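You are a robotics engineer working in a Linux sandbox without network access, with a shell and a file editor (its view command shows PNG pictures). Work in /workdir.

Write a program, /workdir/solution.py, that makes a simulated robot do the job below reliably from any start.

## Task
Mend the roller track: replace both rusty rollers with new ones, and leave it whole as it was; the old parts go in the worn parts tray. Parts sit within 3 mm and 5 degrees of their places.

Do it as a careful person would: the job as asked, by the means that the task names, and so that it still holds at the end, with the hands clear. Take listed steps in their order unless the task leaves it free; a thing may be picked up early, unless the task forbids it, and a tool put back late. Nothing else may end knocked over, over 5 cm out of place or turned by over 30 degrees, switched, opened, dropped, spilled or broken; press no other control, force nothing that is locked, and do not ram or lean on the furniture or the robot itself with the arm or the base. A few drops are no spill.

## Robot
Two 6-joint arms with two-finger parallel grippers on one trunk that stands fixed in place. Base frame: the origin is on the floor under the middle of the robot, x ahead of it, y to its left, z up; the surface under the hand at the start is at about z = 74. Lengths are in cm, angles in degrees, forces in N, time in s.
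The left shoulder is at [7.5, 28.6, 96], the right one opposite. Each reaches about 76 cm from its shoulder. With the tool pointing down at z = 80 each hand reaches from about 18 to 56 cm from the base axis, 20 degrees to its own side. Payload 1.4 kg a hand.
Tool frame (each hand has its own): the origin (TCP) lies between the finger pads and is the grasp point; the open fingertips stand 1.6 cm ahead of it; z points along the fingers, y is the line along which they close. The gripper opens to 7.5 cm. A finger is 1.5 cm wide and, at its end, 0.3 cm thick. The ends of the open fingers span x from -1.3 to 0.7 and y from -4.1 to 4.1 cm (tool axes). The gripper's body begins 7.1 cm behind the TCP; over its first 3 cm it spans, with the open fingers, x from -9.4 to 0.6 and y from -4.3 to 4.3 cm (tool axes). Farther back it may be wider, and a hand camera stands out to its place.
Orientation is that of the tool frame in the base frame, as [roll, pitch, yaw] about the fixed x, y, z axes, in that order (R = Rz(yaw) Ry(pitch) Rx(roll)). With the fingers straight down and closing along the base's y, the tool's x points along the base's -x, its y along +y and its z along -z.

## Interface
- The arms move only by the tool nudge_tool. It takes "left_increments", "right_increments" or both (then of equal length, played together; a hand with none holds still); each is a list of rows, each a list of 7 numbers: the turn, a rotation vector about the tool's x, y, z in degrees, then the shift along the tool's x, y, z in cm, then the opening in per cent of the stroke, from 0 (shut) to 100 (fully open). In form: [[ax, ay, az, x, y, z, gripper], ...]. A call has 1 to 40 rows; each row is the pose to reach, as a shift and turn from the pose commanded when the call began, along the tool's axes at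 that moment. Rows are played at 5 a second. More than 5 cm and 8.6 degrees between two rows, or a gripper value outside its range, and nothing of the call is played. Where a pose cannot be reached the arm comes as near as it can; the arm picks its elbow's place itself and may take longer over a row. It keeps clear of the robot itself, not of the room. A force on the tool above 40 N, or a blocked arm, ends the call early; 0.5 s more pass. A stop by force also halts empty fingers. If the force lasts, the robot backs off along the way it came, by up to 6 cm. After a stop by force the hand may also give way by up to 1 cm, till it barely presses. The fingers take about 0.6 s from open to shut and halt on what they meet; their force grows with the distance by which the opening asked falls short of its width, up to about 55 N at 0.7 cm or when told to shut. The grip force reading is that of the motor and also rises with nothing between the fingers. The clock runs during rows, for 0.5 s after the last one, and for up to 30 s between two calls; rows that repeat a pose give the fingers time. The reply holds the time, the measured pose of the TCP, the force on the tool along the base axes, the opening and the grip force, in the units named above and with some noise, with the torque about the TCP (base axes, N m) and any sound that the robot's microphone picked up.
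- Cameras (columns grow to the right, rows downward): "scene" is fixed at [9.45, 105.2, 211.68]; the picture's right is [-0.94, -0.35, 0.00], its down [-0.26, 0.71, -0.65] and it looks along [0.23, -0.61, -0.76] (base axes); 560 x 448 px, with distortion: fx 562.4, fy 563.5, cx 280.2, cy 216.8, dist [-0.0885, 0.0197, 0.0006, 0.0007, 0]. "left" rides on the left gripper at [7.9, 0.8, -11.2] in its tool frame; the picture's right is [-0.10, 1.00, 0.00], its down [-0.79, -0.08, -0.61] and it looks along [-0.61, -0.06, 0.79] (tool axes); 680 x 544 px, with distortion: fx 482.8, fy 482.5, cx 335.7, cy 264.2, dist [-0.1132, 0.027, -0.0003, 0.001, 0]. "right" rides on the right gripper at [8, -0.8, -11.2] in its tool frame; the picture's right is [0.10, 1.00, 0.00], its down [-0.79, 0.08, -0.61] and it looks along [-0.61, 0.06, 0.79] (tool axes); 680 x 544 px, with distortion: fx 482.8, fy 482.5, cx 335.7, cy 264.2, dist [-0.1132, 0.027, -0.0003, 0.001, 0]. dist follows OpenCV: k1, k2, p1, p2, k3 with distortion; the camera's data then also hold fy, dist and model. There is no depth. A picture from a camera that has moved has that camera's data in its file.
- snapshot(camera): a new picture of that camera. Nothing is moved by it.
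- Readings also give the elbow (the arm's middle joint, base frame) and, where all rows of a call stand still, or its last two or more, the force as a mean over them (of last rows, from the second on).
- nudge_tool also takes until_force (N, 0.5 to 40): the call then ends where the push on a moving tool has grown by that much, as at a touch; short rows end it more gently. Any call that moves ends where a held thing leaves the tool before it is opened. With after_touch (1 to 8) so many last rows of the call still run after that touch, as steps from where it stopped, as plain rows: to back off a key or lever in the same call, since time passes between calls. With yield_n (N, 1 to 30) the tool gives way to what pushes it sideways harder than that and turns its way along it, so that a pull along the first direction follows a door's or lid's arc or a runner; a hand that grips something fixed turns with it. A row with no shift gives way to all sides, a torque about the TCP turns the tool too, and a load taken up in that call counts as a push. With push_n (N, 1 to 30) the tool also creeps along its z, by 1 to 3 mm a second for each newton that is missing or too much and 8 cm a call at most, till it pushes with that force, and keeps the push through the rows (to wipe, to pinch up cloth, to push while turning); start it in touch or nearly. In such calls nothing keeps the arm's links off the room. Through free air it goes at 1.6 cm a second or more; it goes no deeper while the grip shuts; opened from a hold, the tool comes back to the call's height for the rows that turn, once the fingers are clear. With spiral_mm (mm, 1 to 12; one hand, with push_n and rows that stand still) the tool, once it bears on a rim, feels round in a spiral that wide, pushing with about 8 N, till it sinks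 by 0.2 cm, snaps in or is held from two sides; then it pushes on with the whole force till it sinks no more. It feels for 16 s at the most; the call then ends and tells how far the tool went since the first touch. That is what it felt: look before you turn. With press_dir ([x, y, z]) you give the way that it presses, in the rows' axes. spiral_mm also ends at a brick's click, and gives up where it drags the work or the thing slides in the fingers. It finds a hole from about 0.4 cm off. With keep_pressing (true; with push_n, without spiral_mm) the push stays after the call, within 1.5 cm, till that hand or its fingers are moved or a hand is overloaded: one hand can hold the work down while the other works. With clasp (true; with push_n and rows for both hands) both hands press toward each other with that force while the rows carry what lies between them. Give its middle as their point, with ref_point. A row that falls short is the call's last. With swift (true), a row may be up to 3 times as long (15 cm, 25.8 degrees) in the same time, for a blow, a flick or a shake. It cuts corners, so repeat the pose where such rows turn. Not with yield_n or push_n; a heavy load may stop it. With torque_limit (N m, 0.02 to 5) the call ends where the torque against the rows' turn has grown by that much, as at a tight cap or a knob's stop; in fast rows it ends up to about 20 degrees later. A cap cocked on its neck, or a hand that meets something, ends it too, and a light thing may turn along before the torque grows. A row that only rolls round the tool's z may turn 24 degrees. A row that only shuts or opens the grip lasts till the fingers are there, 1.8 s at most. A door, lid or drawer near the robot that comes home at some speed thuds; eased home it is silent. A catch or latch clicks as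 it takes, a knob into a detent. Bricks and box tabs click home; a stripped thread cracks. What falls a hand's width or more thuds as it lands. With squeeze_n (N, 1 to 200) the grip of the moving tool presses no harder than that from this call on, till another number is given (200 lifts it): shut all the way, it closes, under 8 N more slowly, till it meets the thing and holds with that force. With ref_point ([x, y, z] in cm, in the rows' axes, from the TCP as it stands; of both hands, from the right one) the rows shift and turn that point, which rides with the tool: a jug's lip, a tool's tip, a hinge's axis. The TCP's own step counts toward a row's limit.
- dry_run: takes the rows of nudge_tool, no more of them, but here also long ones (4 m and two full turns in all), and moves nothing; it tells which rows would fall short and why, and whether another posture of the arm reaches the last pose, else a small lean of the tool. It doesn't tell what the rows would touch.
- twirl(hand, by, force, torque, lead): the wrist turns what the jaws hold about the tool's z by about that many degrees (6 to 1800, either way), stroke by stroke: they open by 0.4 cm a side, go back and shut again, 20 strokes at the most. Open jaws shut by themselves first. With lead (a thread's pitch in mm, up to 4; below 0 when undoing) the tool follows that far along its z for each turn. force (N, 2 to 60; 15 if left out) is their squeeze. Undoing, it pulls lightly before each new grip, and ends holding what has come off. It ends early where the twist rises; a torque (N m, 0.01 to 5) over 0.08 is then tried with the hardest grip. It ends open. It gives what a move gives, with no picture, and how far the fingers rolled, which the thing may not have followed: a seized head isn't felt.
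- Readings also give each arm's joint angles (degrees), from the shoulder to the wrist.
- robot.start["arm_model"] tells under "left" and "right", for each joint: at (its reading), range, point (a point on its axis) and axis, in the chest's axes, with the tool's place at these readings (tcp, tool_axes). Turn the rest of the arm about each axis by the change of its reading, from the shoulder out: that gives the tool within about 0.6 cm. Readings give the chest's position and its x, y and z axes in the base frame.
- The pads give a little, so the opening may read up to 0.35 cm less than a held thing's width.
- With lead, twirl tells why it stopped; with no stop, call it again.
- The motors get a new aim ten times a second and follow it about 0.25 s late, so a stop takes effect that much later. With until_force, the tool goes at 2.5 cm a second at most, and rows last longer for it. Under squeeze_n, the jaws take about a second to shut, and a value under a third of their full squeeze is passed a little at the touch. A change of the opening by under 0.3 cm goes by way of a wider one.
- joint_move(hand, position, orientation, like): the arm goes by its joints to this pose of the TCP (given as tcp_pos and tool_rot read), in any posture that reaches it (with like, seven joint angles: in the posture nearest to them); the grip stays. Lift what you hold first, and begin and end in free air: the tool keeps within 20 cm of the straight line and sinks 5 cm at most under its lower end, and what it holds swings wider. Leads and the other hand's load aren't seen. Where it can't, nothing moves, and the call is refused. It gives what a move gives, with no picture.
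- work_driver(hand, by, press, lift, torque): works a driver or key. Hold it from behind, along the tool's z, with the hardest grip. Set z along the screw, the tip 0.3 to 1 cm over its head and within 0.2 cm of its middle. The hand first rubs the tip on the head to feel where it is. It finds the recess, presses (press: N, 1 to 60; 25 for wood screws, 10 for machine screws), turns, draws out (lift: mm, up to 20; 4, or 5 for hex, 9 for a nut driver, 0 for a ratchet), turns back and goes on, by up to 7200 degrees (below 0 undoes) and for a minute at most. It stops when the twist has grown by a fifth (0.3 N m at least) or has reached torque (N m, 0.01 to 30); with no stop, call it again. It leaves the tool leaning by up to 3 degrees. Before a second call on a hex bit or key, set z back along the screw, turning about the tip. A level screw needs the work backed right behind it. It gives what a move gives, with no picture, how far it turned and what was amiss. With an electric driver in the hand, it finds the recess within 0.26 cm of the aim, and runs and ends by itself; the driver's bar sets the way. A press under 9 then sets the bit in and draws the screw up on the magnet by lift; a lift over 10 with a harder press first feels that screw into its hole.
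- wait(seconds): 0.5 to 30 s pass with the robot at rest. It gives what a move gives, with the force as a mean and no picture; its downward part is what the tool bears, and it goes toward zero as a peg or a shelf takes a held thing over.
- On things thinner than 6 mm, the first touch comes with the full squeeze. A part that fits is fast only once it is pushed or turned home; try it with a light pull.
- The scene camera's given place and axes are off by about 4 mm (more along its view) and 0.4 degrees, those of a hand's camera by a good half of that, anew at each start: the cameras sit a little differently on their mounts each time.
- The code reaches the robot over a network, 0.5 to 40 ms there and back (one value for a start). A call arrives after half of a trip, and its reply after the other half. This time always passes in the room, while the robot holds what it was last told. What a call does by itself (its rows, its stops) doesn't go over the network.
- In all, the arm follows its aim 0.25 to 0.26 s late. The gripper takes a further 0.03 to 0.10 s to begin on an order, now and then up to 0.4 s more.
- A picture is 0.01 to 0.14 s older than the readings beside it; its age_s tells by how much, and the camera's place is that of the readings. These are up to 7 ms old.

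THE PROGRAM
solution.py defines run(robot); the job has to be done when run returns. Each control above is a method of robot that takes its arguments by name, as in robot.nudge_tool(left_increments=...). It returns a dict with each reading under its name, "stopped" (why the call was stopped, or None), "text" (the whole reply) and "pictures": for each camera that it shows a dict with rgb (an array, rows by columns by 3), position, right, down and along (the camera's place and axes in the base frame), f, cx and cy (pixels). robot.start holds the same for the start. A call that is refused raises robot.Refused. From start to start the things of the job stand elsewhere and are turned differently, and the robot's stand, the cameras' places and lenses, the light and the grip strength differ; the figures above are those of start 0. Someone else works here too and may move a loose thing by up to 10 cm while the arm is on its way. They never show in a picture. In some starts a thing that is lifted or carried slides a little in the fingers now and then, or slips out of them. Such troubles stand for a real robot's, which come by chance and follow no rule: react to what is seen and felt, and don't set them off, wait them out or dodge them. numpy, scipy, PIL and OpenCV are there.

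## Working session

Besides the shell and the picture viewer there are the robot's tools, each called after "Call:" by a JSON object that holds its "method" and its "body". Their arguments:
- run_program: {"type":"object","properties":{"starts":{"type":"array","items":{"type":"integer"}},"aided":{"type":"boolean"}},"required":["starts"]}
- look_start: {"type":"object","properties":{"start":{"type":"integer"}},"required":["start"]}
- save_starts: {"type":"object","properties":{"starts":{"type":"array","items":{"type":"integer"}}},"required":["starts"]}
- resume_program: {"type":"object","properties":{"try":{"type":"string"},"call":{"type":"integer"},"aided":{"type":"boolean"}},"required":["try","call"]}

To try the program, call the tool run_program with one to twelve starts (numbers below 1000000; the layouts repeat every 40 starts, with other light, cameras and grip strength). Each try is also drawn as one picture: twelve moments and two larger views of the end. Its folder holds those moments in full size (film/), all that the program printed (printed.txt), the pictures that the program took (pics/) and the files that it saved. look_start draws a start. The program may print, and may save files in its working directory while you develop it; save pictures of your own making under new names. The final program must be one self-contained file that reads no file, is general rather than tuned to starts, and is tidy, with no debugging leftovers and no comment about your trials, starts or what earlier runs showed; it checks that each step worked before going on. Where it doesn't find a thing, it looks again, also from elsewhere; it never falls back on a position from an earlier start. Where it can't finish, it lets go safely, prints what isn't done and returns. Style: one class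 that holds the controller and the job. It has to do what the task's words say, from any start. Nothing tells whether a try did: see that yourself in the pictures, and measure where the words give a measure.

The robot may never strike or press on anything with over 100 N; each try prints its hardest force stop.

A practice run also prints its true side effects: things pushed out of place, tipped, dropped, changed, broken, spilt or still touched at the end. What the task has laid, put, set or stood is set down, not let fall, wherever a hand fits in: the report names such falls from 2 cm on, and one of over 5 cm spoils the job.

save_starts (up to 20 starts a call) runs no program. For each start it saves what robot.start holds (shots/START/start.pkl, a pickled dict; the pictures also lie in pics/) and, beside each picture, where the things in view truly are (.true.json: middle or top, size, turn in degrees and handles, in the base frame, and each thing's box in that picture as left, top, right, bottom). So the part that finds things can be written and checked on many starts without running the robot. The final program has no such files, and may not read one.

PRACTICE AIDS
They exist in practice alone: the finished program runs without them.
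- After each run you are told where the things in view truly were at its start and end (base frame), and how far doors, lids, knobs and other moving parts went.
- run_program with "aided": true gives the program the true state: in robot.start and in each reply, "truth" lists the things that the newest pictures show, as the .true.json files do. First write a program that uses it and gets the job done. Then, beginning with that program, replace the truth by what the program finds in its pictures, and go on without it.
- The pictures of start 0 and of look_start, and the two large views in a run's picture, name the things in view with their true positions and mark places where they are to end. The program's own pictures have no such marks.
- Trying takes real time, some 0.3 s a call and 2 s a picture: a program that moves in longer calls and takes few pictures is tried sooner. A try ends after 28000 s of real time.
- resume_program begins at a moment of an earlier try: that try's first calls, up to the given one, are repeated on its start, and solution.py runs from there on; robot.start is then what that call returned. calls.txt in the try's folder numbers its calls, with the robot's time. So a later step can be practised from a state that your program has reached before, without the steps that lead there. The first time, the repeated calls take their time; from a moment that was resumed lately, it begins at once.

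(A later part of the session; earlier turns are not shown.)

View /workdir/tmp/m.png

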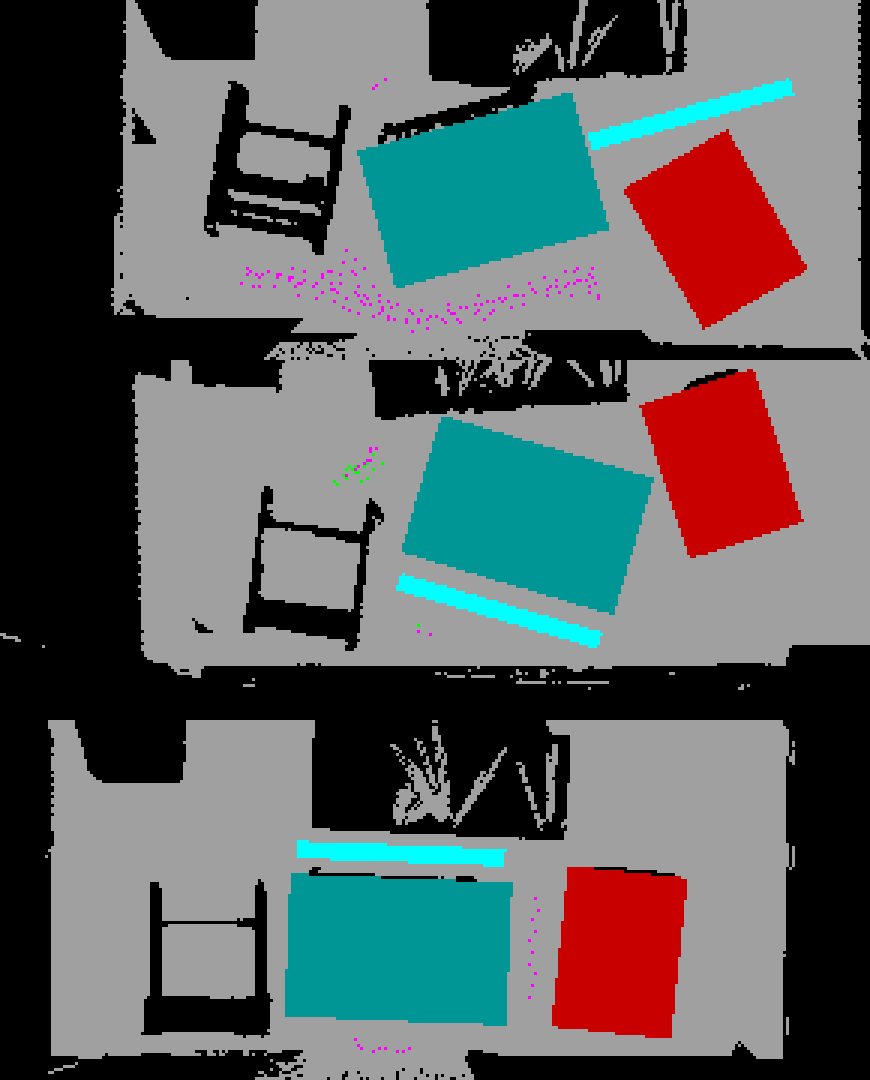

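```bash
cd /workdir/dev; awk '/PICK left 1/{n++} n==2' /workdir/runs/015_start18/dev.txt | cut -c1-150 | head -48; echo; awk '/PICK right 1/{n++} n==2' /workdir/runs/015_start17/dev.txt | grep -E "PICK|load|holes|HEARD" | cut -c1-150 | head -30
```

```text
PICK left 1 [49.95 -1.84 75.2 ] 91.9767565202765 [3.7 0.  0.9] -20.0
  move r t 328.2 at [ 26.2  -41.81  99.91] off [ 0.2   0.19 -0.09  0.02  0.01  0.13] F [1.3, -0.6, 0.8] w 7.5
  move l t 332.5 at [50.02  1.46 84.66] off [ 0.17 -0.39  1.03 -0.39 -0.83  0.11] F [-0.3, -0.2, 1.3] w 4.12
  part 51 [50.17 -2.41 75.17] [ 0.21 -0.57 -0.04 -0.44 -0.04 -0.21] sup 1.00 102 [0.24 0.05 0.16 2.67 0.48 0.08]
  move l t 334.0 at [50.13  1.27 79.96] off [ 0.06 -0.02  0.29  0.33 -0.21  0.11] F [-0.3, 0.7, 0.5] w 4.12
  part 52 [50.13 -2.44 75.19] [-0.04 -0.03  0.02  0.09 -0.12 -0.05] sup 1.00 111 [0.23 0.05 0.09 2.56 0.35 0.06]
  move l t 335.8 at [50.12  1.26 76.15] off [ 0.1  -0.    0.05  0.24 -0.09  0.26] F [0.3, 0.2, 0.5] w 4.12
  move l t 339.3 at [50.34  1.09 80.43] off [ 0.32 -0.17  0.33 -0.14 -0.58  0.23] F [-0.5, 0.1, -2.3] w 1.86
  move l t 346.0 at [23.52  0.34 85.65] off [ 0.2   0.01 -0.3   0.33 -0.49  0.05] F [1.3, 0.9, -1.3] w 1.86
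  track 53 [ 0.02 -0.44  0.12  0.11  0.05 -0.17] sup 0.77 294
  load 53 [3.67 0.   0.61] -20.0 sup 0.80 63 [0.07 0.02 0.05 0.92 0.23 0.07]
  move l t 347.8 at [23.53  0.22 83.27] off [ 0.22 -0.1  -0.14  0.13 -0.75 -0.2 ] F [-0.2, 0.5, -1.1] w 1.86
  track 54 [-0.04 -0.03 -0.02  0.   -0.   -0.  ] sup 0.80 206
  load 54 [3.67 0.   0.61] -20.0 sup 0.78 62 [0.07 0.02 0.06 0.92 0.23 0.07]
  holes [-0.16 -0.32  2.83 -0.16 -0.38  2.92]
  move l t 349.6 at [23.57  0.18 81.7 ] off [ 0.26 -0.14  0.39 -0.18 -0.67  0.23] F [-0.8, 0.1, 4.7] w 1.86
  move l t 351.2 at [23.55  0.19 81.67] off [ 0.24 -0.13  0.86 -0.09 -0.78  0.26] F [-0.3, 1.5, 8.7] w 1.86
  holes [-0.1  -0.33  1.25 -0.1  -0.24  1.26]
  move l t 353.3 at [23.54  0.31 84.81] off [ 0.23 -0.01 -0.09  0.25 -0.54  0.26] F [0.4, 0.5, -2.0] w 1.86
  track 55 [ 0.03 -0.    0.03 -0.13 -0.01  0.03] sup 0.77 270
  load 55 [ 3.67 -0.    0.61] -20.0 sup 0.80 64 [0.07 0.02 0.05 0.92 0.23 0.07]
  move l t 354.9 at [23.52  0.25 83.47] off [ 0.21 -0.07  0.06  0.08 -0.44  0.35] F [-0.3, -0.3, -0.3] w 1.86
  track 56 [0.11 0.17 0.1  0.26 0.27 0.07] sup 0.78 219
  load 56 [3.66 0.   0.6 ] -20.0 sup 0.81 64 [0.07 0.02 0.05 0.92 0.23 0.07]
  holes [-0.29 -0.28  2.99 -0.29 -0.19  2.97]
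  move l t 356.7 at [23.34  0.28 81.35] off [ 0.04 -0.03  0.05  0.01  0.45  0.08] F [-1.0, 0.4, 0.8] w 1.86
  move l t 358.3 at [23.23  0.38 80.52] off [-0.07  0.07 -0.28 -0.18  0.57  0.24] F [0.0, -1.4, 0.2] w 1.86
  holes [0.05 0.03 0.18 0.05 0.11 0.09]
  move l t 360.0 at [23.2   0.42 80.18] off [-0.1   0.11 -0.22  0.07  0.16 -0.01] F [-2.1, -1.8, 7.4] w 1.86
  holes [ 0.09  0.12 -0.23  0.09  0.12 -0.21]
  move l t 361.5 at [23.2   0.47 80.13] off [-0.1   0.16 -0.27  0.39  0.21 -0.15] F [-2.5, 0.5, 10.5] w 1.86
  holes [ 0.14  0.16 -0.35  0.14  0.11 -0.23]
HEARD snap 363.1
  move l t 363.1 at [23.2   0.56 80.08] off [-0.1   0.25 -0.32  0.8   0.26 -0.18] F [-2.2, 0.7, 13.4] w 1.86
  holes [ 0.24  0.18 -0.5   0.24  0.12 -0.24]
  move l t 364.0 at [23.19  0.34 80.23] off [-0.11  0.03 -0.17  0.1   0.34 -0.19] F [-2.6, 1.3, 2.3] w 1.86
HEARD pop 366.2
  move l t 367.9 at [23.34  0.52 86.27] off [ 0.04  0.21 -0.13  0.11  0.34 -0.19] F [0.3, 0.0, -1.7] w 3.86
  track 57 [-0.04 -0.05 -0.05  0.   -0.4   0.03] sup 0.72 469
  part 57 [22.75 -3.37 79.74] [-0.03 -0.06 -0.06 -0.25 -0.32 -0.08] sup 0.94 101 [0.2  0.05 0.1  2.55 0.37 0.07]
  sits [-0.06  0.03 -0.03 -0.06  0.01 -0.1 ]
  move l t 373.6 at [25.7  41.55 99.56] off [-0.3  -0.45 -0.44 -1.8  -0.48  0.18] F [0.5, -0.7, -0.9] w 3.86
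  move r t 378.5 at [26.43 -9.55 98.93] off [-0.13 -0.01 -0.07  0.05  0.25  0.05] F [-0.8, -0.7, 0.6] w 7.5
  track 58 [ 0.49 -0.07 -0.01 -0.24  0.38  1.88] sup 0.78 926
  track 58 [ 0.32 -0.09 -0.02 -0.18  0.3   1.89] sup 0.72 687
  track 58 [ 0.63  0.46  0.01 -0.3   0.43  1.86] sup 0.62 769
  track 58 [ 0.27 -0.27  0.04  0.23  0.6   2.13] sup 0.71 471
search the track 58 [31.51 -4.6 ] [31.51 -4.6  74.  ]

PICK right 1 [26.48  0.04 75.1 ] -102.30070378509149 [3.7 0.  0.9] 0.0
  load 34 [ 4.12 -0.02  0.51] -2.2 sup 0.69 25 [0.06 0.04 0.24 0.96 1.67 0.24]
  load 35 [ 4.14 -0.    0.56] -2.1 sup 0.68 25 [0.07 0.04 0.24 0.95 1.71 0.24]
  holes [-0.06  0.05  3.23 -0.06  0.06  3.15]
  holes [-0.6   0.14  1.56 -0.61  0.17  1.02]
  load 36 [ 4.09 -0.01  0.51] -2.2 sup 0.71 25 [0.06 0.04 0.24 0.96 1.74 0.24]
  load 37 [ 4.09 -0.02  0.6 ] -2.8 sup 0.68 25 [0.07 0.04 0.24 0.96 1.77 0.24]
  holes [-0.11  0.04  3.44 -0.11  0.04  3.21]
  holes [-0.46  0.12  1.44 -0.46  0.15  0.98]
  load 38 [4.15 0.01 0.38] 1.1 sup 0.70 23 [0.06 0.04 0.25 0.96 1.82 0.24]
  load 39 [ 4.09 -0.    0.61] -2.2 sup 0.70 26 [0.07 0.04 0.24 0.97 1.76 0.24]
  holes [-0.43 -0.22  2.81 -0.44 -0.02  3.48]
  holes [ 0.09 -0.03  0.47  0.09 -0.    0.35]
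HEARD snap 248.7
  holes [-0.   -0.16 -0.1  -0.01 -0.07  0.08]
```

```bash
cd /workdir/dev; wc -l p0_dev.py p1_geom.py p2_vis.py p3_job.py; cat mk.sh; cat p1_geom.py
```

```text
   43 p0_dev.py
  339 p1_geom.py
  281 p2_vis.py
  895 p3_job.py
 1558 total
cd /workdir/dev; cat p1_geom.py p2_vis.py p0_dev.py p3_job.py $@ > ../solution.py; python3 -c "
import sys;sys.path.insert(0,'/workdir');import solution"
from itertools import product
from types import SimpleNamespace

import cv2
import numpy as np
from scipy.spatial.transform import Rotation

X, Y, Z = np.eye(3)
HALF_TURN = np.diag([-1.0, -1, 1, 1])

# Materials and their rough colours.
BENCH, TEAL, RUST, WOOD, RED, BLUE, BLACK, STEEL, GREY = range(9)
PAINT = np.array([[85, 105, 135], [80, 195, 190], [135, 78, 52], [185, 150, 105], [195, 65, 60],
                  [20, 45, 105], [38, 38, 42], [170, 178, 190], [150, 160, 170]], float)

# How well each material (row) goes with the label that a pixel gets by its colour (column).
LIKENESS = np.array([[1, 0.5, 0.3, 0.6, 0.5, 0.5], [0.04, 1, 0, 0, 0, 0], [0.1, 0, 1, 0.3, 0.3, 0],
                     [0.04, 0, 0.1, 1, 0, 0], [0.04, 0, 0.2, 0, 1, 0], [0.04, 0, 0, 0, 0, 1],
                     [1, 0.6, 0.3, 0.3, 0.3, 0.15], [1, 0.15, 0.1, 0.3, 0.1, 0.1], [1, 0.15, 0.1, 0.15, 0.1, 0.1]])

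# Sizes in cm. The track's frame: x along it to the robot's right, y away from the robot, z up.
BENCH_Z = 74.0
SPACING = 6.6
BAR_IN, BAR_OUT, BAR_TOP = 7.82, 9.9, 4.62
RAIL_Y, RAIL_Z = 8.83, 5.8
RAIL_HALF = np.array([16.97, 0.93, 1.18])
PIN_X, PIN_HEIGHT = 9.9, 1.38
RADIUS, BODY, AXLE, AXLE_Z = 2.0, 7.2, 9.1, 3.8
NEAR, FAR = -1, 1
TRAY_HALF, TRAY_RIM, TRAY_FLOOR = np.array([12.0, 8.5]), 4.0, 0.4

# The arms: degrees that each joint gives per N cm, and the tool's height for crossing the bench.
SOFTNESS = np.array([0.0072, 0.0072, 0.0072, 0.058, 0.058, 0.058])
CROSSING_Z = BENCH_Z + 11.5

# When the job is given up.
MOST_STEPS, MOST_TROUBLES = 80, 12

# The robot's own body, which the hands keep clear of: its deck's front edge and height, its shoulders' radius and top.
DECK_X, DECK_Z, SHOULDER_RADIUS, SHOULDER_Z = 17.9, 85.7, 7.2, 102.6

# Ways to hold a part, the best first: the TCP's place along and above the part's middle, and the fingers' lean.
RAIL_GRIPS = [(3.7, 0.9, lean) for lean in (20, 14, 26, 8, 0)]
ROLLER_GRIPS = [(0, 0.3, lean) for lean in (30, 25, 35, 20, 12)] + [(2, 0.3, 35)]
SIDE_GRIPS = [(0, 0.7, lean) for lean in (20, 12, 28)]

# The cells of maps of the bench.
CELL = 0.5
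GRID = np.dstack(np.broadcast_arrays(*np.ogrid[10:85:CELL, -75:70:CELL], BENCH_Z))
IN_REACH = np.hypot(GRID[..., 0] - 6, np.abs(GRID[..., 1]) - 30) < 64

# A finger's outline as the hand camera sees it: tool x, distance out from the pad, tool z.
FINGER = np.array([[-4.25, 0, -3.45], [-0.55, 0, 1.7], [0.8, 0, 1.4], [0.8, 0.18, 1.2], [0.8, 0.61, -1.35],
                   [0.8, 2.18, -5.1], [0.8, 2.35, -5.6], [0.8, 2.35, -6.4], [-3.0, 2.3, -6.6], [-5.5, 0, -6.6]])


# ---------------------------------------------------------------- poses and kinematics

def unit(v):
    return v / (np.linalg.norm(v, axis=-1, keepdims=True) + 1e-12)


def pose(p=(0, 0, 0), R=None):
    T = np.eye(4)
    T[:3, 3] = p
    if R is not None:
        T[:3, :3] = R
    return T


def turn(axis, degrees):
    return cv2.Rodrigues(np.asarray(axis, float) * np.radians(degrees))[0]


def rotation(axes):
    """The rotation whose columns are nearest to these three axes."""
    return Rotation.from_matrix(np.transpose(axes)).as_matrix()


def angles(R):
    """The rotation vector of R in degrees."""
    return np.degrees(Rotation.from_matrix(R).as_rotvec())


def inverse(T):
    return pose(-T[:3, :3].T @ T[:3, 3], T[:3, :3].T)


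def apply(T, points):
    return np.asarray(points, float) @ T[:3, :3].T + T[:3, 3]


def shifted(T, by):
    return pose(T[:3, 3] + by, T[:3, :3])


def nudged(T, d):
    """T moved by d: a shift (cm) and a turn (degrees) about its own origin, both in outer axes."""
    return pose(T[:3, 3] + d[:3], turn(d[3:], 1) @ T[:3, :3])


def gap(T, target):
    """The d for which nudged(T, d) is target."""
    return np.r_[target[:3, 3] - T[:3, 3], angles(target[:3, :3] @ T[:3, :3].T)]


def heading(v):
    return np.degrees(np.arctan2(v[1], v[0]))


def flat(x, y, z, yaw):
    return pose((x, y, z), turn(Z, yaw))


def above(T, height):
    """A tool pose moved as nearly straight up as it can be without moving across the fingers."""
    return shifted(T, height * unit(Z - T[:3, 1] * T[2, 1]))


def facing(T, direction):
    """T, or T turned half round about its z axis, whichever has its x axis along the direction."""
    return T if T[:3, 0] @ direction >= 0 else T @ HALF_TURN


def apart(a, b):
    return np.linalg.norm(np.subtract(a[:2], b[:2]))


def mismatch(A, B, per_degree):
    """How far two poses are apart in cm, with each degree counted as that many."""
    return np.linalg.norm(gap(A, B) * np.repeat([1, per_degree], 3))


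def between(poses, step, swing):
    """The poses of a path after its first, at most step cm and swing degrees apart."""
    out = []
    for a, b in zip(poses, poses[1:]):
        d = gap(a, b)
        n = int(np.ceil(max(np.linalg.norm(d[:3]) / step, np.linalg.norm(d[3:]) / swing, 1)))
        out += [nudged(a, d * k / n) for k in range(1, n + 1)]
    return out


def forward(arm, q):
    """The tool's pose at joint angles q, and its Jacobian per degree."""
    T, points, axes = np.eye(4), [], []
    for point, axis, angle in zip(arm.points, arm.axes, q - arm.at):
        points.append(apply(T, point))
        axes.append(T[:3, :3] @ axis)
        R = turn(axis, angle)
        T = T @ pose(point - R @ point, R)
    T = T @ arm.home
    return T, np.vstack([np.radians(np.cross(axes, T[:3, 3] - points)).T, np.transpose(axes)])


def solve(arm, target, q, margin=1.0):
    """Joint angles near q for a tool pose, and by how much they miss it."""
    weight = np.array([1, 1, 1, 0.3, 0.3, 0.3])
    last = np.inf
    for _ in range(40):
        T, J = forward(arm, q)
        error = gap(T, target) * weight
        miss = np.linalg.norm(error)
        if miss < 0.003 or abs(last - miss) < 0.002 * miss:
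            break
        J, last = J * weight[:, None], miss
        dq = np.linalg.solve(J.T @ J + 3e-4 * np.eye(6), J.T @ error)
        q = np.clip(q + dq / max(1, np.abs(dq).max() / 20), arm.low + margin, arm.high - margin)
    return q, miss


def calibrate(arm, q, tool):
    """Makes the model give this tool pose at q, by the zeros of its wrist's joints and a shift of the whole."""
    for _ in range(3):
        T, J = forward(arm, q)
        arm.at = arm.at - np.r_[0, 0, 0, np.linalg.lstsq(J[3:, 3:], gap(T, tool)[3:], rcond=0.1)[0]]
    shift = tool[:3, 3] - forward(arm, q)[0][:3, 3]
    arm.points, arm.home = arm.points + shift, shifted(arm.home, shift)


# ---------------------------------------------------------------- solid models

def prism(outline, y0, y1, paint):
    """A convex outline in (x, z), counter-clockwise, drawn out along y."""
    a = np.array([[x, y0, z] for x, z in outline], float)
    b = a + Y * (y1 - y0)
    a1, b1 = np.roll(a, -1, 0), np.roll(b, -1, 0)
    normals = np.vstack([unit(np.cross(Y, a1 - a)), -Y, Y])
    planes = np.c_[normals, (normals * np.vstack([a, a[0], b[0]])).sum(1)]
    edges = np.concatenate([np.stack(ends, 1) for ends in ((a, a1), (b, b1), (a, b))])
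    return dict(planes=planes, edges=edges, paint=paint)


def box(x0, x1, y0, y1, z0, z1, paint):
    return prism([(x0, z0), (x1, z0), (x1, z1), (x0, z1)], y0, y1, paint)


def rod(a, b, radius, paint, **extra):
    return dict(ends=np.array([a, b], float), radius=radius, paint=paint, **extra)


def placed(solids, T):
    out = []
    for solid in solids:
        if 'planes' in solid:
            normals = solid['planes'][:, :3] @ T[:3, :3].T
            planes = np.c_[normals, solid['planes'][:, 3] + normals @ T[:3, 3]]
            out.append(dict(solid, planes=planes, edges=apply(T, solid['edges'])))
        else:
            out.append(dict(solid, ends=apply(T, solid['ends'])))
    return out


def rail_model():
    x, y, z = RAIL_HALF
    holes = [rod((at, 0, z - 0.01), (at, 0, z + 0.01), 0.365, BLACK, rims=[1]) for at in (-PIN_X, PIN_X)]
    return [box(-x, x, -y, y, -z, z, TEAL)] + holes


def roller_model(paint):
    caps = [rod(s * BODY * X, s * 7.35 * X, 1.95, BLACK) for s in (-1, 1)]
    return [rod(-BODY * X, BODY * X, RADIUS, paint), *caps, rod(-7.7 * X, 7.7 * X, 0.85, BLACK, mute=True),
            rod(-AXLE * X, AXLE * X, 0.4, STEEL, mute=True)]


def frame_model():
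    """The two side bars, each a sill with blocks between its chamfered slots."""
    solids = []
    for y0, y1 in ((-BAR_OUT, -BAR_IN), (BAR_IN, BAR_OUT)):
        solids.append(box(-17, 17, y0, y1, 0, 3.4, GREY))
        for k in range(-3, 3):
            a, b = k * SPACING, (k + 1) * SPACING
            left = [(a + 0.65, BAR_TOP), (a + 0.44, 4.4), (a + 0.44, 3.4)] if k > -3 else [(-17, BAR_TOP), (-17, 3.4)]
            right = [(b - 0.44, 3.4), (b - 0.44, 4.4), (b - 0.65, BAR_TOP)] if k < 2 else [(17, 3.4), (17, BAR_TOP)]
            solids.append(prism(left + right, y0, y1, GREY))
    return solids


def track_model(slots, sides):
    solids = frame_model()
    for side in sides:
        solids += placed(rail_model(), rail_pose(side))
    for slot, paint in enumerate(slots):
        if paint is not None:
            solids += placed(roller_model(paint), slot_pose(slot))
    return solids


def rail_pose(side=NEAR, height=0.0):
    return pose((0, side * RAIL_Y, RAIL_Z + height))


def slot_pose(slot, tip_y=AXLE, tip_z=AXLE_Z, tilt=0.0, aside=0.0):
    """A roller in the track's frame, given by its far tip and by how far its near end is raised."""
    R = turn(X, -tilt) @ turn(Z, -90)
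    return pose(np.array([(slot - 2) * SPACING + aside, tip_y, tip_z]) + AXLE * R[:, 0], R)


def grip_pose(along, height, pitch):
    """The tool in the frame of a long part: camera over its +x end, fingers leaning toward -x."""
    return pose((along, 0, height), turn(X, 180) @ turn(Y, -pitch))


def lean_of(grip):
    return -np.degrees(np.arcsin(grip[2, 0]))


def make_part(paint, T, home=None):
    """A rail or a roller at T; home is its pose in the track's frame if it sits there."""
    rail = paint == TEAL
    return SimpleNamespace(paint=paint, T=T, home=np.eye(4) if home is None else home, seated=home is not None,
                           model=rail_model() if rail else roller_model(paint), width=1.86 if rail else 3.95,
                           reach=RAIL_HALF[0] if rail else AXLE, weight=2.0 if rail else 2.5,
                           proof={TEAL: 0.63, STEEL: 0.66, RUST: 0.5}[paint],
                           grip=None, slot=None, aside=False, setbacks=0)


def cast(solids, eye, rays):
    """The first solid on each ray: its distance, its paint and the upward part of its normal."""
    rows = np.arange(len(rays))
    distance, paint, up = np.full(len(rays), 1e4), np.full(len(rays), BENCH), np.ones(len(rays))
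    for solid in solids:
        if 'planes' in solid:
            normals, offsets = solid['planes'][:, :3], solid['planes'][:, 3]
        else:
            a, b = solid['ends']
            axis = unit(b - a)
            normals, offsets = np.array([-axis, axis]), np.array([-axis @ a, axis @ b])
        slope = rays @ normals.T + 1e-12
        t = (offsets - normals @ eye) / slope
        entries = np.where(slope < 0, t, -1e4)
        face = entries.argmax(1)
        enter, leave, rise = entries[rows, face], np.where(slope > 0, t, 1e4).min(1), normals[face, 2]
        if 'ends' in solid:
            o = eye - a - axis * ((eye - a) @ axis)
            r = rays - np.outer(rays @ axis, axis)
            rr, ro = (r * r).sum(1) + 1e-12, r @ o
            square = ro ** 2 - rr * (o @ o - solid['radius'] ** 2)
            root = np.sqrt(np.maximum(square, 0))
            t0, t1 = (-ro - root) / rr, np.where(square > 0, (-ro + root) / rr, -1e4)
            rise = np.where(t0 > enter, (o[2] + t0 * r[:, 2]) / solid['radius'], rise)
            enter, leave = np.maximum(enter, t0), np.minimum(leave, t1)
        hit = (enter < leave) & (enter > 0) & (enter < distance)
        distance[hit], paint[hit], up[hit] = enter[hit], solid['paint'], rise[hit]
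    return distance, paint, up


def along_lines(lines, step):
    """Evenly spaced points on line segments, as rows of point and direction."""
    rows = [np.zeros((0, 6))]
    for a, b in lines:
        length = np.linalg.norm(b - a)
        if length > 0.6:
            n = int(np.ceil(length / step)) + (length < 3)
            rows.append(np.c_[a + np.outer((np.arange(n) + 0.5) / n, b - a), np.tile(unit(b - a), (n, 1))])
    return np.vstack(rows)


def outline(solids, eye, step):
    """Points on the solids' edges and silhouettes, as rows of point and direction."""
    rows = []
    for solid in solids:
        if solid.get('mute'):
            continue
        if 'planes' in solid:
            rows.append(along_lines(solid['edges'], step))
            continue
        ends, radius = solid['ends'], solid['radius']
        axis = unit(ends[1] - ends[0])
        o = eye - ends[0] - axis * ((eye - ends[0]) @ axis)
        e1, e2 = unit(o), unit(np.cross(axis, o))
        c = min(radius / np.linalg.norm(o), 1)
        rows.append(along_lines([ends + radius * (c * e1 + s * np.sqrt(1 - c * c) * e2) for s in (-1, 1)], step))
        w = np.linspace(0, 2 * np.pi, max(12, int(12 * radius / step)), endpoint=False)[:, None]
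        for end in ends[solid.get('rims', [0, 1])]:
            rows.append(np.c_[end + radius * (np.cos(w) * e1 + np.sin(w) * e2), np.cos(w) * e2 - np.sin(w) * e1])
    return np.vstack(rows)
```

```bash
cd /workdir/dev; cat p2_vis.py
```

```text
# ---------------------------------------------------------------- pictures

def make_view(picture):
    """A picture with its camera, a material label for each pixel and a mask of usable pixels."""
    rgb = picture['rgb'].astype(np.float32)
    log = np.log(cv2.GaussianBlur(rgb, (0, 0), 1.0) + 8)
    red, blue = log[..., 0] - log[..., 1], log[..., 2] - log[..., 1]
    warm = (blue < -0.12) & (blue > -0.52) & (red > 0.07)
    label = np.zeros(red.shape, np.uint8)
    label[(red < -0.42) & (np.abs(blue) < 0.21)] = TEAL
    label[warm] = WOOD
    label[warm & (red > 0.12 - 0.55 * blue)] = RUST
    label[(red > 0.5 - 1.2 * blue) & (red > 0.5)] = RED
    label[(blue > 0.42) & (red < -0.2)] = BLUE
    light = log.mean(2)
    bench = (label == BENCH) & (blue - red > 0.26) & (blue > 0.08)
    bright = light > (np.median(light[bench]) if bench.any() else 0) + 0.25
    steel = (label == BENCH) & bright & (blue > -0.12) & (red > -0.2)
    free = np.zeros_like(label)
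    free[4:-4, 4:-4] = 1
    K = np.array([[picture['f'], 0, picture['cx']], [0, picture.get('fy', picture['f']), picture['cy']], [0, 0, 1]])
    return SimpleNamespace(rgb=rgb, label=label, bench=bench & ~steel, steel=steel, free=free,
                           clear=free, K=K, dist=np.array(picture.get('dist', np.zeros(5)), float),
                           T=pose(picture['position'], rotation([picture[key] for key in ('right', 'down', 'along')])))


def project(view, points):
    local = apply(inverse(view.T), points)
    x, y = (np.clip(local[..., k] / np.maximum(local[..., 2], 1e-3), -1.3, 1.3) for k in (0, 1))
    k1, k2, p1, p2, k3 = view.dist
    r2 = x * x + y * y
    gain = 1 + r2 * (k1 + r2 * (k2 + r2 * k3))
    bent = np.stack([x * gain + 2 * p1 * x * y + p2 * (r2 + 2 * x * x),
                     y * gain + p1 * (r2 + 2 * y * y) + 2 * p2 * x * y], -1)
    return bent * np.diag(view.K)[:2] + view.K[:2, 2]


def rays_of(view, pixels):
    xy = cv2.undistortPoints(np.asarray(pixels, float).reshape(-1, 1, 2), view.K, view.dist)[:, 0]
    return unit(np.c_[xy, np.ones(len(xy))]) @ view.T[:3, :3].T


def sample(image, pixels):
    ij = np.clip(np.rint(pixels), 0, [image.shape[1] - 1, image.shape[0] - 1]).astype(int)
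    return image[ij[..., 1], ij[..., 0]]


def gripper_outline(side, opening):
    """Polygons in the tool's frame that cover the gripper in its camera's picture."""
    half = opening / 2
    fingers = [(FINGER + Y * half) * [1, s, 1] for s in (-1, 1)]
    rack = [[0.8, -half - 2.2, -6.37], [0.8, 3.45 - half, -6.37], [0.8, 3.5 - half, -9], [-1, -half - 2.4, -9]]
    body = [[0.8, -3.85, -7.4], [0.8, 3.3, -7.4], [0.8, 3.7, -9], [0.8, -3.9, -9]]
    return [np.array(polygon) * [1, -side, 1] for polygon in fingers + [rack, body]]


def in_picture(view, rows):
    """Edge points that fall on usable pixels, with the pixel and the direction across the edge."""
    pixels = project(view, rows[:, :3])
    along = project(view, rows[:, :3] + 0.01 * rows[:, 3:]) - pixels
    keep = (sample(view.free, pixels) > 0) & (np.linalg.norm(along, axis=1) > 0.012)
    return rows[keep, :3], pixels[keep], unit(along[keep])[:, ::-1] * [1, -1]


def expected_edges(view, solids, others, step):
    """The solids' visible edge points, with the paints on their two sides and the change of colour."""
    eye, scene = view.T[:3, 3], solids + others
    points, pixels, across = in_picture(view, outline(solids, eye, step))
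    if len(points) == 0:
        return points, across, None, None
    depth = np.linalg.norm(points - eye, axis=1)
    sides = [cast(scene, eye, rays_of(view, pixels + s * across)) for s in (-1.5, 1.5)]
    colours = [PAINT[paint] * np.where(np.isin(paint, (STEEL, RED, RUST)), 1, 0.5 + 0.5 * np.clip(up, 0, 1))[:, None]
               for _, paint, up in sides]
    change = colours[1] - colours[0]
    keep = ((cast(scene, eye, unit(points - eye))[0] > depth - 0.12) & (np.linalg.norm(change, axis=1) > 22)
            & (np.minimum(sides[0][0], sides[1][0]) > 0.88 * depth))
    return points[keep], across[keep], change[keep], np.c_[sides[0][1], sides[1][1]][keep]


def seen_edges(view, pixels, across, change, paints, reach):
    """For each expected edge point, the offsets (px) and scores of the likeliest edges across it."""
    steps = np.arange(-reach - 4, reach + 5)
    line = pixels[:, None] + steps[None, :, None] * across[:, None]
    profile = sum(cv2.remap(view.rgb, (line + k * (across[:, ::-1] * [1, -1])[:, None]).astype(np.float32), None,
                            cv2.INTER_LINEAR, borderMode=cv2.BORDER_REPLICATE) for k in (-1.5, 0, 1.5)) / 3
    slope = cv2.filter2D(profile, -1, np.array([[-1, -2, 0, 2, 1]], np.float32) / 8)
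    size, light = np.linalg.norm(slope, axis=2), profile.mean(2) + 5
    label, free = sample(view.label, line), sample(view.free, line)

    def at(values, k=0):
        return values[:, 4 + k:len(steps) - 4 + k]

    agreement = (at(slope) * unit(change)[:, None]).sum(2) / (at(size) + 1e-6)
    shiny = np.zeros(len(pixels)) if paints is None else (paints == STEEL).any(1) & np.isin(paints, (STEEL, BENCH)).all(1)
    score = np.clip((at(size) - 1.5) / 6, 0, 1) * np.clip(2 * agreement + 0.2, 0.6 * shiny[:, None], 1)
    score *= (at(size) >= at(size, -1)) & (at(size) > at(size, 1)) & (at(free, -2) & at(free, 2) > 0)
    if paints is not None:
        score *= LIKENESS[paints[:, :1], at(label, -3)] * LIKENESS[paints[:, 1:], at(label, 3)]
        score *= np.where((at(label, -3) == at(label, 3)) & (at(label, 3) != BENCH) & (paints == BENCH).any(1)[:, None], 0.2, 1)
    bend = np.minimum(at(size, -1) - 2 * at(size) + at(size, 1), -1e-6)
    bloom = 0.47 * (at(light, 3) - at(light, -3)) / (at(light, 3) + at(light, -3))
    offset = steps[4:-4] + 0.5 * (at(size, -1) - at(size, 1)) / bend + bloom
    best = np.argsort(-score, axis=1)[:, :6]
    return np.take_along_axis(offset, best, 1), np.take_along_axis(score, best, 1)


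def align(view, edges_at, T, spread, reach):
    """Moves a body's pose T till its edges, given by edges_at(pose, step), lie on the picture's.

    spread says how far off T may be: along (cm) and about (degrees) its own axes.
    """
    def moved(d):
        return T @ nudged(np.eye(4), d)

    prior, d = np.diag(1 / np.square(spread)), np.zeros(6)
    for r in [reach] + [r for r in (22, 12, 6, 4) if r < reach]:
        points, across, change, paints = edges_at(moved(d), 1.0 if r > 12 else 0.55)
        if len(points) < 8:
            return SimpleNamespace(T=T, d=0 * d, support=0.0, count=0, sigma=np.array(spread, float))
        pixels, local = project(view, points), apply(inverse(moved(d)), points)
        offset, score = seen_edges(view, pixels, across, change, paints, r + 2)
        J = np.stack([((project(view, apply(moved(d + 1e-3 * e), local)) - pixels) * across).sum(1) / 1e-3
                      for e in np.eye(6)], 1)
        coarse = np.maximum(1, 14 / np.linalg.norm(points - view.T[:3, 3], axis=1))[:, None]
        offset, J, move = offset / coarse, J / coarse, np.zeros(6)
        for width in np.geomspace(r / 1.6, max(r / 6, 0.6), 8):
            belief = score * np.exp(-0.5 * ((offset - (J @ move)[:, None]) / width) ** 2)
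            belief /= belief.sum(1, keepdims=True) + 0.12
            found = belief.sum(1)
            target = (belief * offset).sum(1) / (found + 1e-9)
            weight = found / (2 * max(width, 0.8)) ** 2
            normal = J.T @ (J * weight[:, None]) + prior
            move = np.linalg.solve(normal, J.T @ (weight * target) - prior @ d)
        d = d + move
    good = (found > 0.5) & (np.abs(target - J @ move) < 1.3)
    view.marks = getattr(view, 'marks', []) + [(pixels, good)]  # DEV
    return SimpleNamespace(T=moved(d), d=d, support=good.mean(), count=int(good.sum()),
                           sigma=np.sqrt(np.diag(np.linalg.inv(normal))))


def fit(view, model, T, spread, reach=30, others=()):
    """The pose near T at which a solid model matches the picture; others may hide parts of it."""
    return align(view, lambda at, step: expected_edges(view, placed(model, at), list(others), step), T, spread, reach)


def merit(found):
    return found.support * found.count


def best_fit(view, model, T, spread, others, enough, tries=12):
    """The best of several fits, begun farther and farther from T till one has enough support."""
    best = None
    for d in np.random.default_rng(0).normal(size=(tries, 6)) * spread * np.sqrt(np.arange(tries) / 8)[:, None]:
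        marks = getattr(view, 'marks', [])  # DEV
        found = fit(view, model, T @ nudged(np.eye(4), d), spread, 32, others)
        found.marks, view.marks = getattr(view, 'marks', [])[len(marks):], marks  # DEV
        if best is None or merit(found) > merit(best):
            best = found
        if best.support > enough:
            break
    view.marks = view.marks + best.marks  # DEV
    return best


def fit_gripper(view, tool, side, opening):
    """The tool's pose from the fingers' dark outline in their own camera's picture."""
    left, right, rack, body = gripper_outline(side, opening)
    lines = [(f[k], f[k + 1])[::s] for f, s in ((left, -1), (right, 1)) for k in (0, 3, 4)]
    lines += [(rack[1] + side * 2 * Y, rack[1] + side * 0.4 * Y), (body[1] + side * 3.5 * Y, body[1] + side * 1.8 * Y)]

    def edges_at(at, step):
        rows = along_lines([apply(at, line) for line in lines], step / 3)
        points, _, across = in_picture(view, rows)
        return points, across, np.full((len(points), 3), -side * 1.0), None

    return align(view, edges_at, tool, [0.25, 0.25, 0.25, 0.2, 0.2, 0.2], 30)


def hide_gripper(view, tool, side, opening):
    mask = np.zeros_like(view.free)
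    for polygon in gripper_outline(side, opening):
        ring = along_lines(zip(polygon, np.roll(polygon, -1, 0)), 0.2)[:, :3]
        for points in (polygon, ring):
            cv2.fillPoly(mask, [np.rint(project(view, apply(tool, points))).astype(np.int32)], 1)
    view.free[cv2.dilate(mask, cv2.getStructuringElement(cv2.MORPH_ELLIPSE, (7, 7))) > 0] = 0


def without(view, mask, solids):
    """A mask of the picture with these solids blotted out."""
    points = outline(solids, view.T[:3, 3], 1.0)[:, :3]
    return cv2.fillConvexPoly(mask.astype(np.uint8), cv2.convexHull(np.rint(project(view, points)).astype(np.int32)), 0)


def material(view, paint):
    return view.steel if paint == STEEL else view.label == paint


def from_above(view, mask, height):
    """A mask of the picture laid out on GRID, as if all that it shows lay at this height."""
    pixels = project(view, GRID + Z * height).astype(np.float32)
    return cv2.remap((mask * view.clear).astype(np.float32), pixels, None, cv2.INTER_LINEAR)


def within(points, T, half):
    return (np.abs(apply(inverse(T), points)[..., :2]) <= half).all(-1)


def stamp(yaw, half, centres=((0, 0),)):
    """Like rectangles around these centres, all turned by yaw, as a kernel for maps on GRID."""
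    n = int(np.linalg.norm(np.abs(centres).max(0) + half) / CELL) + 1
    cells = np.dstack(np.mgrid[-n:n + 1, -n:n + 1] * CELL) @ turn(Z, yaw)[:2, :2]
    cover = [np.clip((half - np.abs(cells - centre)) / CELL + 0.5, 0, 1).prod(2) for centre in centres]
    return np.max(cover, 0).astype(np.float32)


def share(image, kernel):
    """For each cell, the image's mean under the kernel."""
    return cv2.filter2D(image, -1, kernel / kernel.sum(), borderType=cv2.BORDER_CONSTANT)


def matches(view, layers, least, yaws=range(-180, 0, 4)):
    """Poses on the bench, best first, at which a pattern stands out in the picture.

    Each of its layers has a material, a height, and the half size and the centres of its rectangles.
    """
    scores = np.zeros((len(yaws), *GRID.shape[:2]))
    for paint, height, half, centres in layers:
        hit, seen = from_above(view, material(view, paint), height), from_above(view, view.clear, height)
        for score, yaw in zip(scores, yaws):
            kernels = [stamp(yaw, np.add(half, more), centres) for more in (0, 0.8, 2.0)]
            core, inner, outer = (cv2.filter2D(image, -1, kernel, borderType=cv2.BORDER_CONSTANT)
                                  for image, kernel in zip((1.6 * hit - 0.6 * seen, hit, hit), kernels))
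            score += core / kernels[0].sum() - (outer - inner) / (kernels[2].sum() - kernels[1].sum())
    best, way, out = IN_REACH * scores.max(0) / len(layers), scores.argmax(0), []
    while best.max() > least and len(out) < 10:
        cell = np.unravel_index(best.argmax(), best.shape)
        out.append(pose(GRID[cell], turn(Z, yaws[way[cell]])))
        view.scores = getattr(view, 'scores', []) + [best.max()]  # DEV
        best[within(GRID, out[-1], (5, 3))] = 0
    return out


def tilted(view, T, rise):
    """The pose of a long part that looks the same as at the level pose T, with one end so much higher than its middle."""
    eye, ends = view.T[:3, 3], apply(T, [-BODY * X, BODY * X])
    a, b = eye + (ends - eye) * (1 + np.array([[-rise], [rise]]) / (T[2, 3] - eye[2]))
    x, y = unit(b - a), unit(np.cross(Z, b - a))
    return pose((a + b) / 2, np.c_[x, y, np.cross(x, y)])


def tray_pose(view, near):
    """The tray's pose that covers the most red and the least bare bench, or None; near settles what isn't seen."""
    evidence = from_above(view, view.label == RED, TRAY_RIM) - from_above(view, view.bench, TRAY_RIM)
    best, area = None, 40
    for yaw in range(0, 180, 3):
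        score = cv2.filter2D(evidence, -1, stamp(yaw, TRAY_HALF), borderType=cv2.BORDER_CONSTANT) * CELL ** 2 * IN_REACH
        if near is not None:
            score -= 0.7 * np.linalg.norm(GRID - near[:3, 3], axis=2) + 10 * abs(turn(Z, yaw)[:, 1] @ near[:3, 0])
        if score.max() > area:
            best, area = pose(GRID[np.unravel_index(score.argmax(), score.shape)], turn(Z, yaw)), score.max()
    log('  tray', len(shown), best is not None and (best[:2, 3], heading(best[:3, 0])), area)  # DEV
    return best


def cover(view, mask, T):
    """The share of a long part's middle stretch that falls on a mask of the picture."""
    pixels = project(view, apply(T, np.mgrid[-6:6:13j, -1:1:5j, 0.5:0.5:1j].reshape(3, -1).T))
    seen = sample(view.clear, pixels) > 0
    return sample(mask, pixels)[seen].sum() / max(seen.sum(), 8)


def slot_paints(view, track):
    """What the picture shows in each of the track's slots: RUST, STEEL or None."""
    paints = []
    for slot in range(5):
        shares = {paint: cover(view, material(view, paint), track @ slot_pose(slot)) for paint in (RUST, STEEL)}
        paints.append(max(shares, key=shares.get) if max(shares.values()) > 0.3 else None)
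    return paints
```

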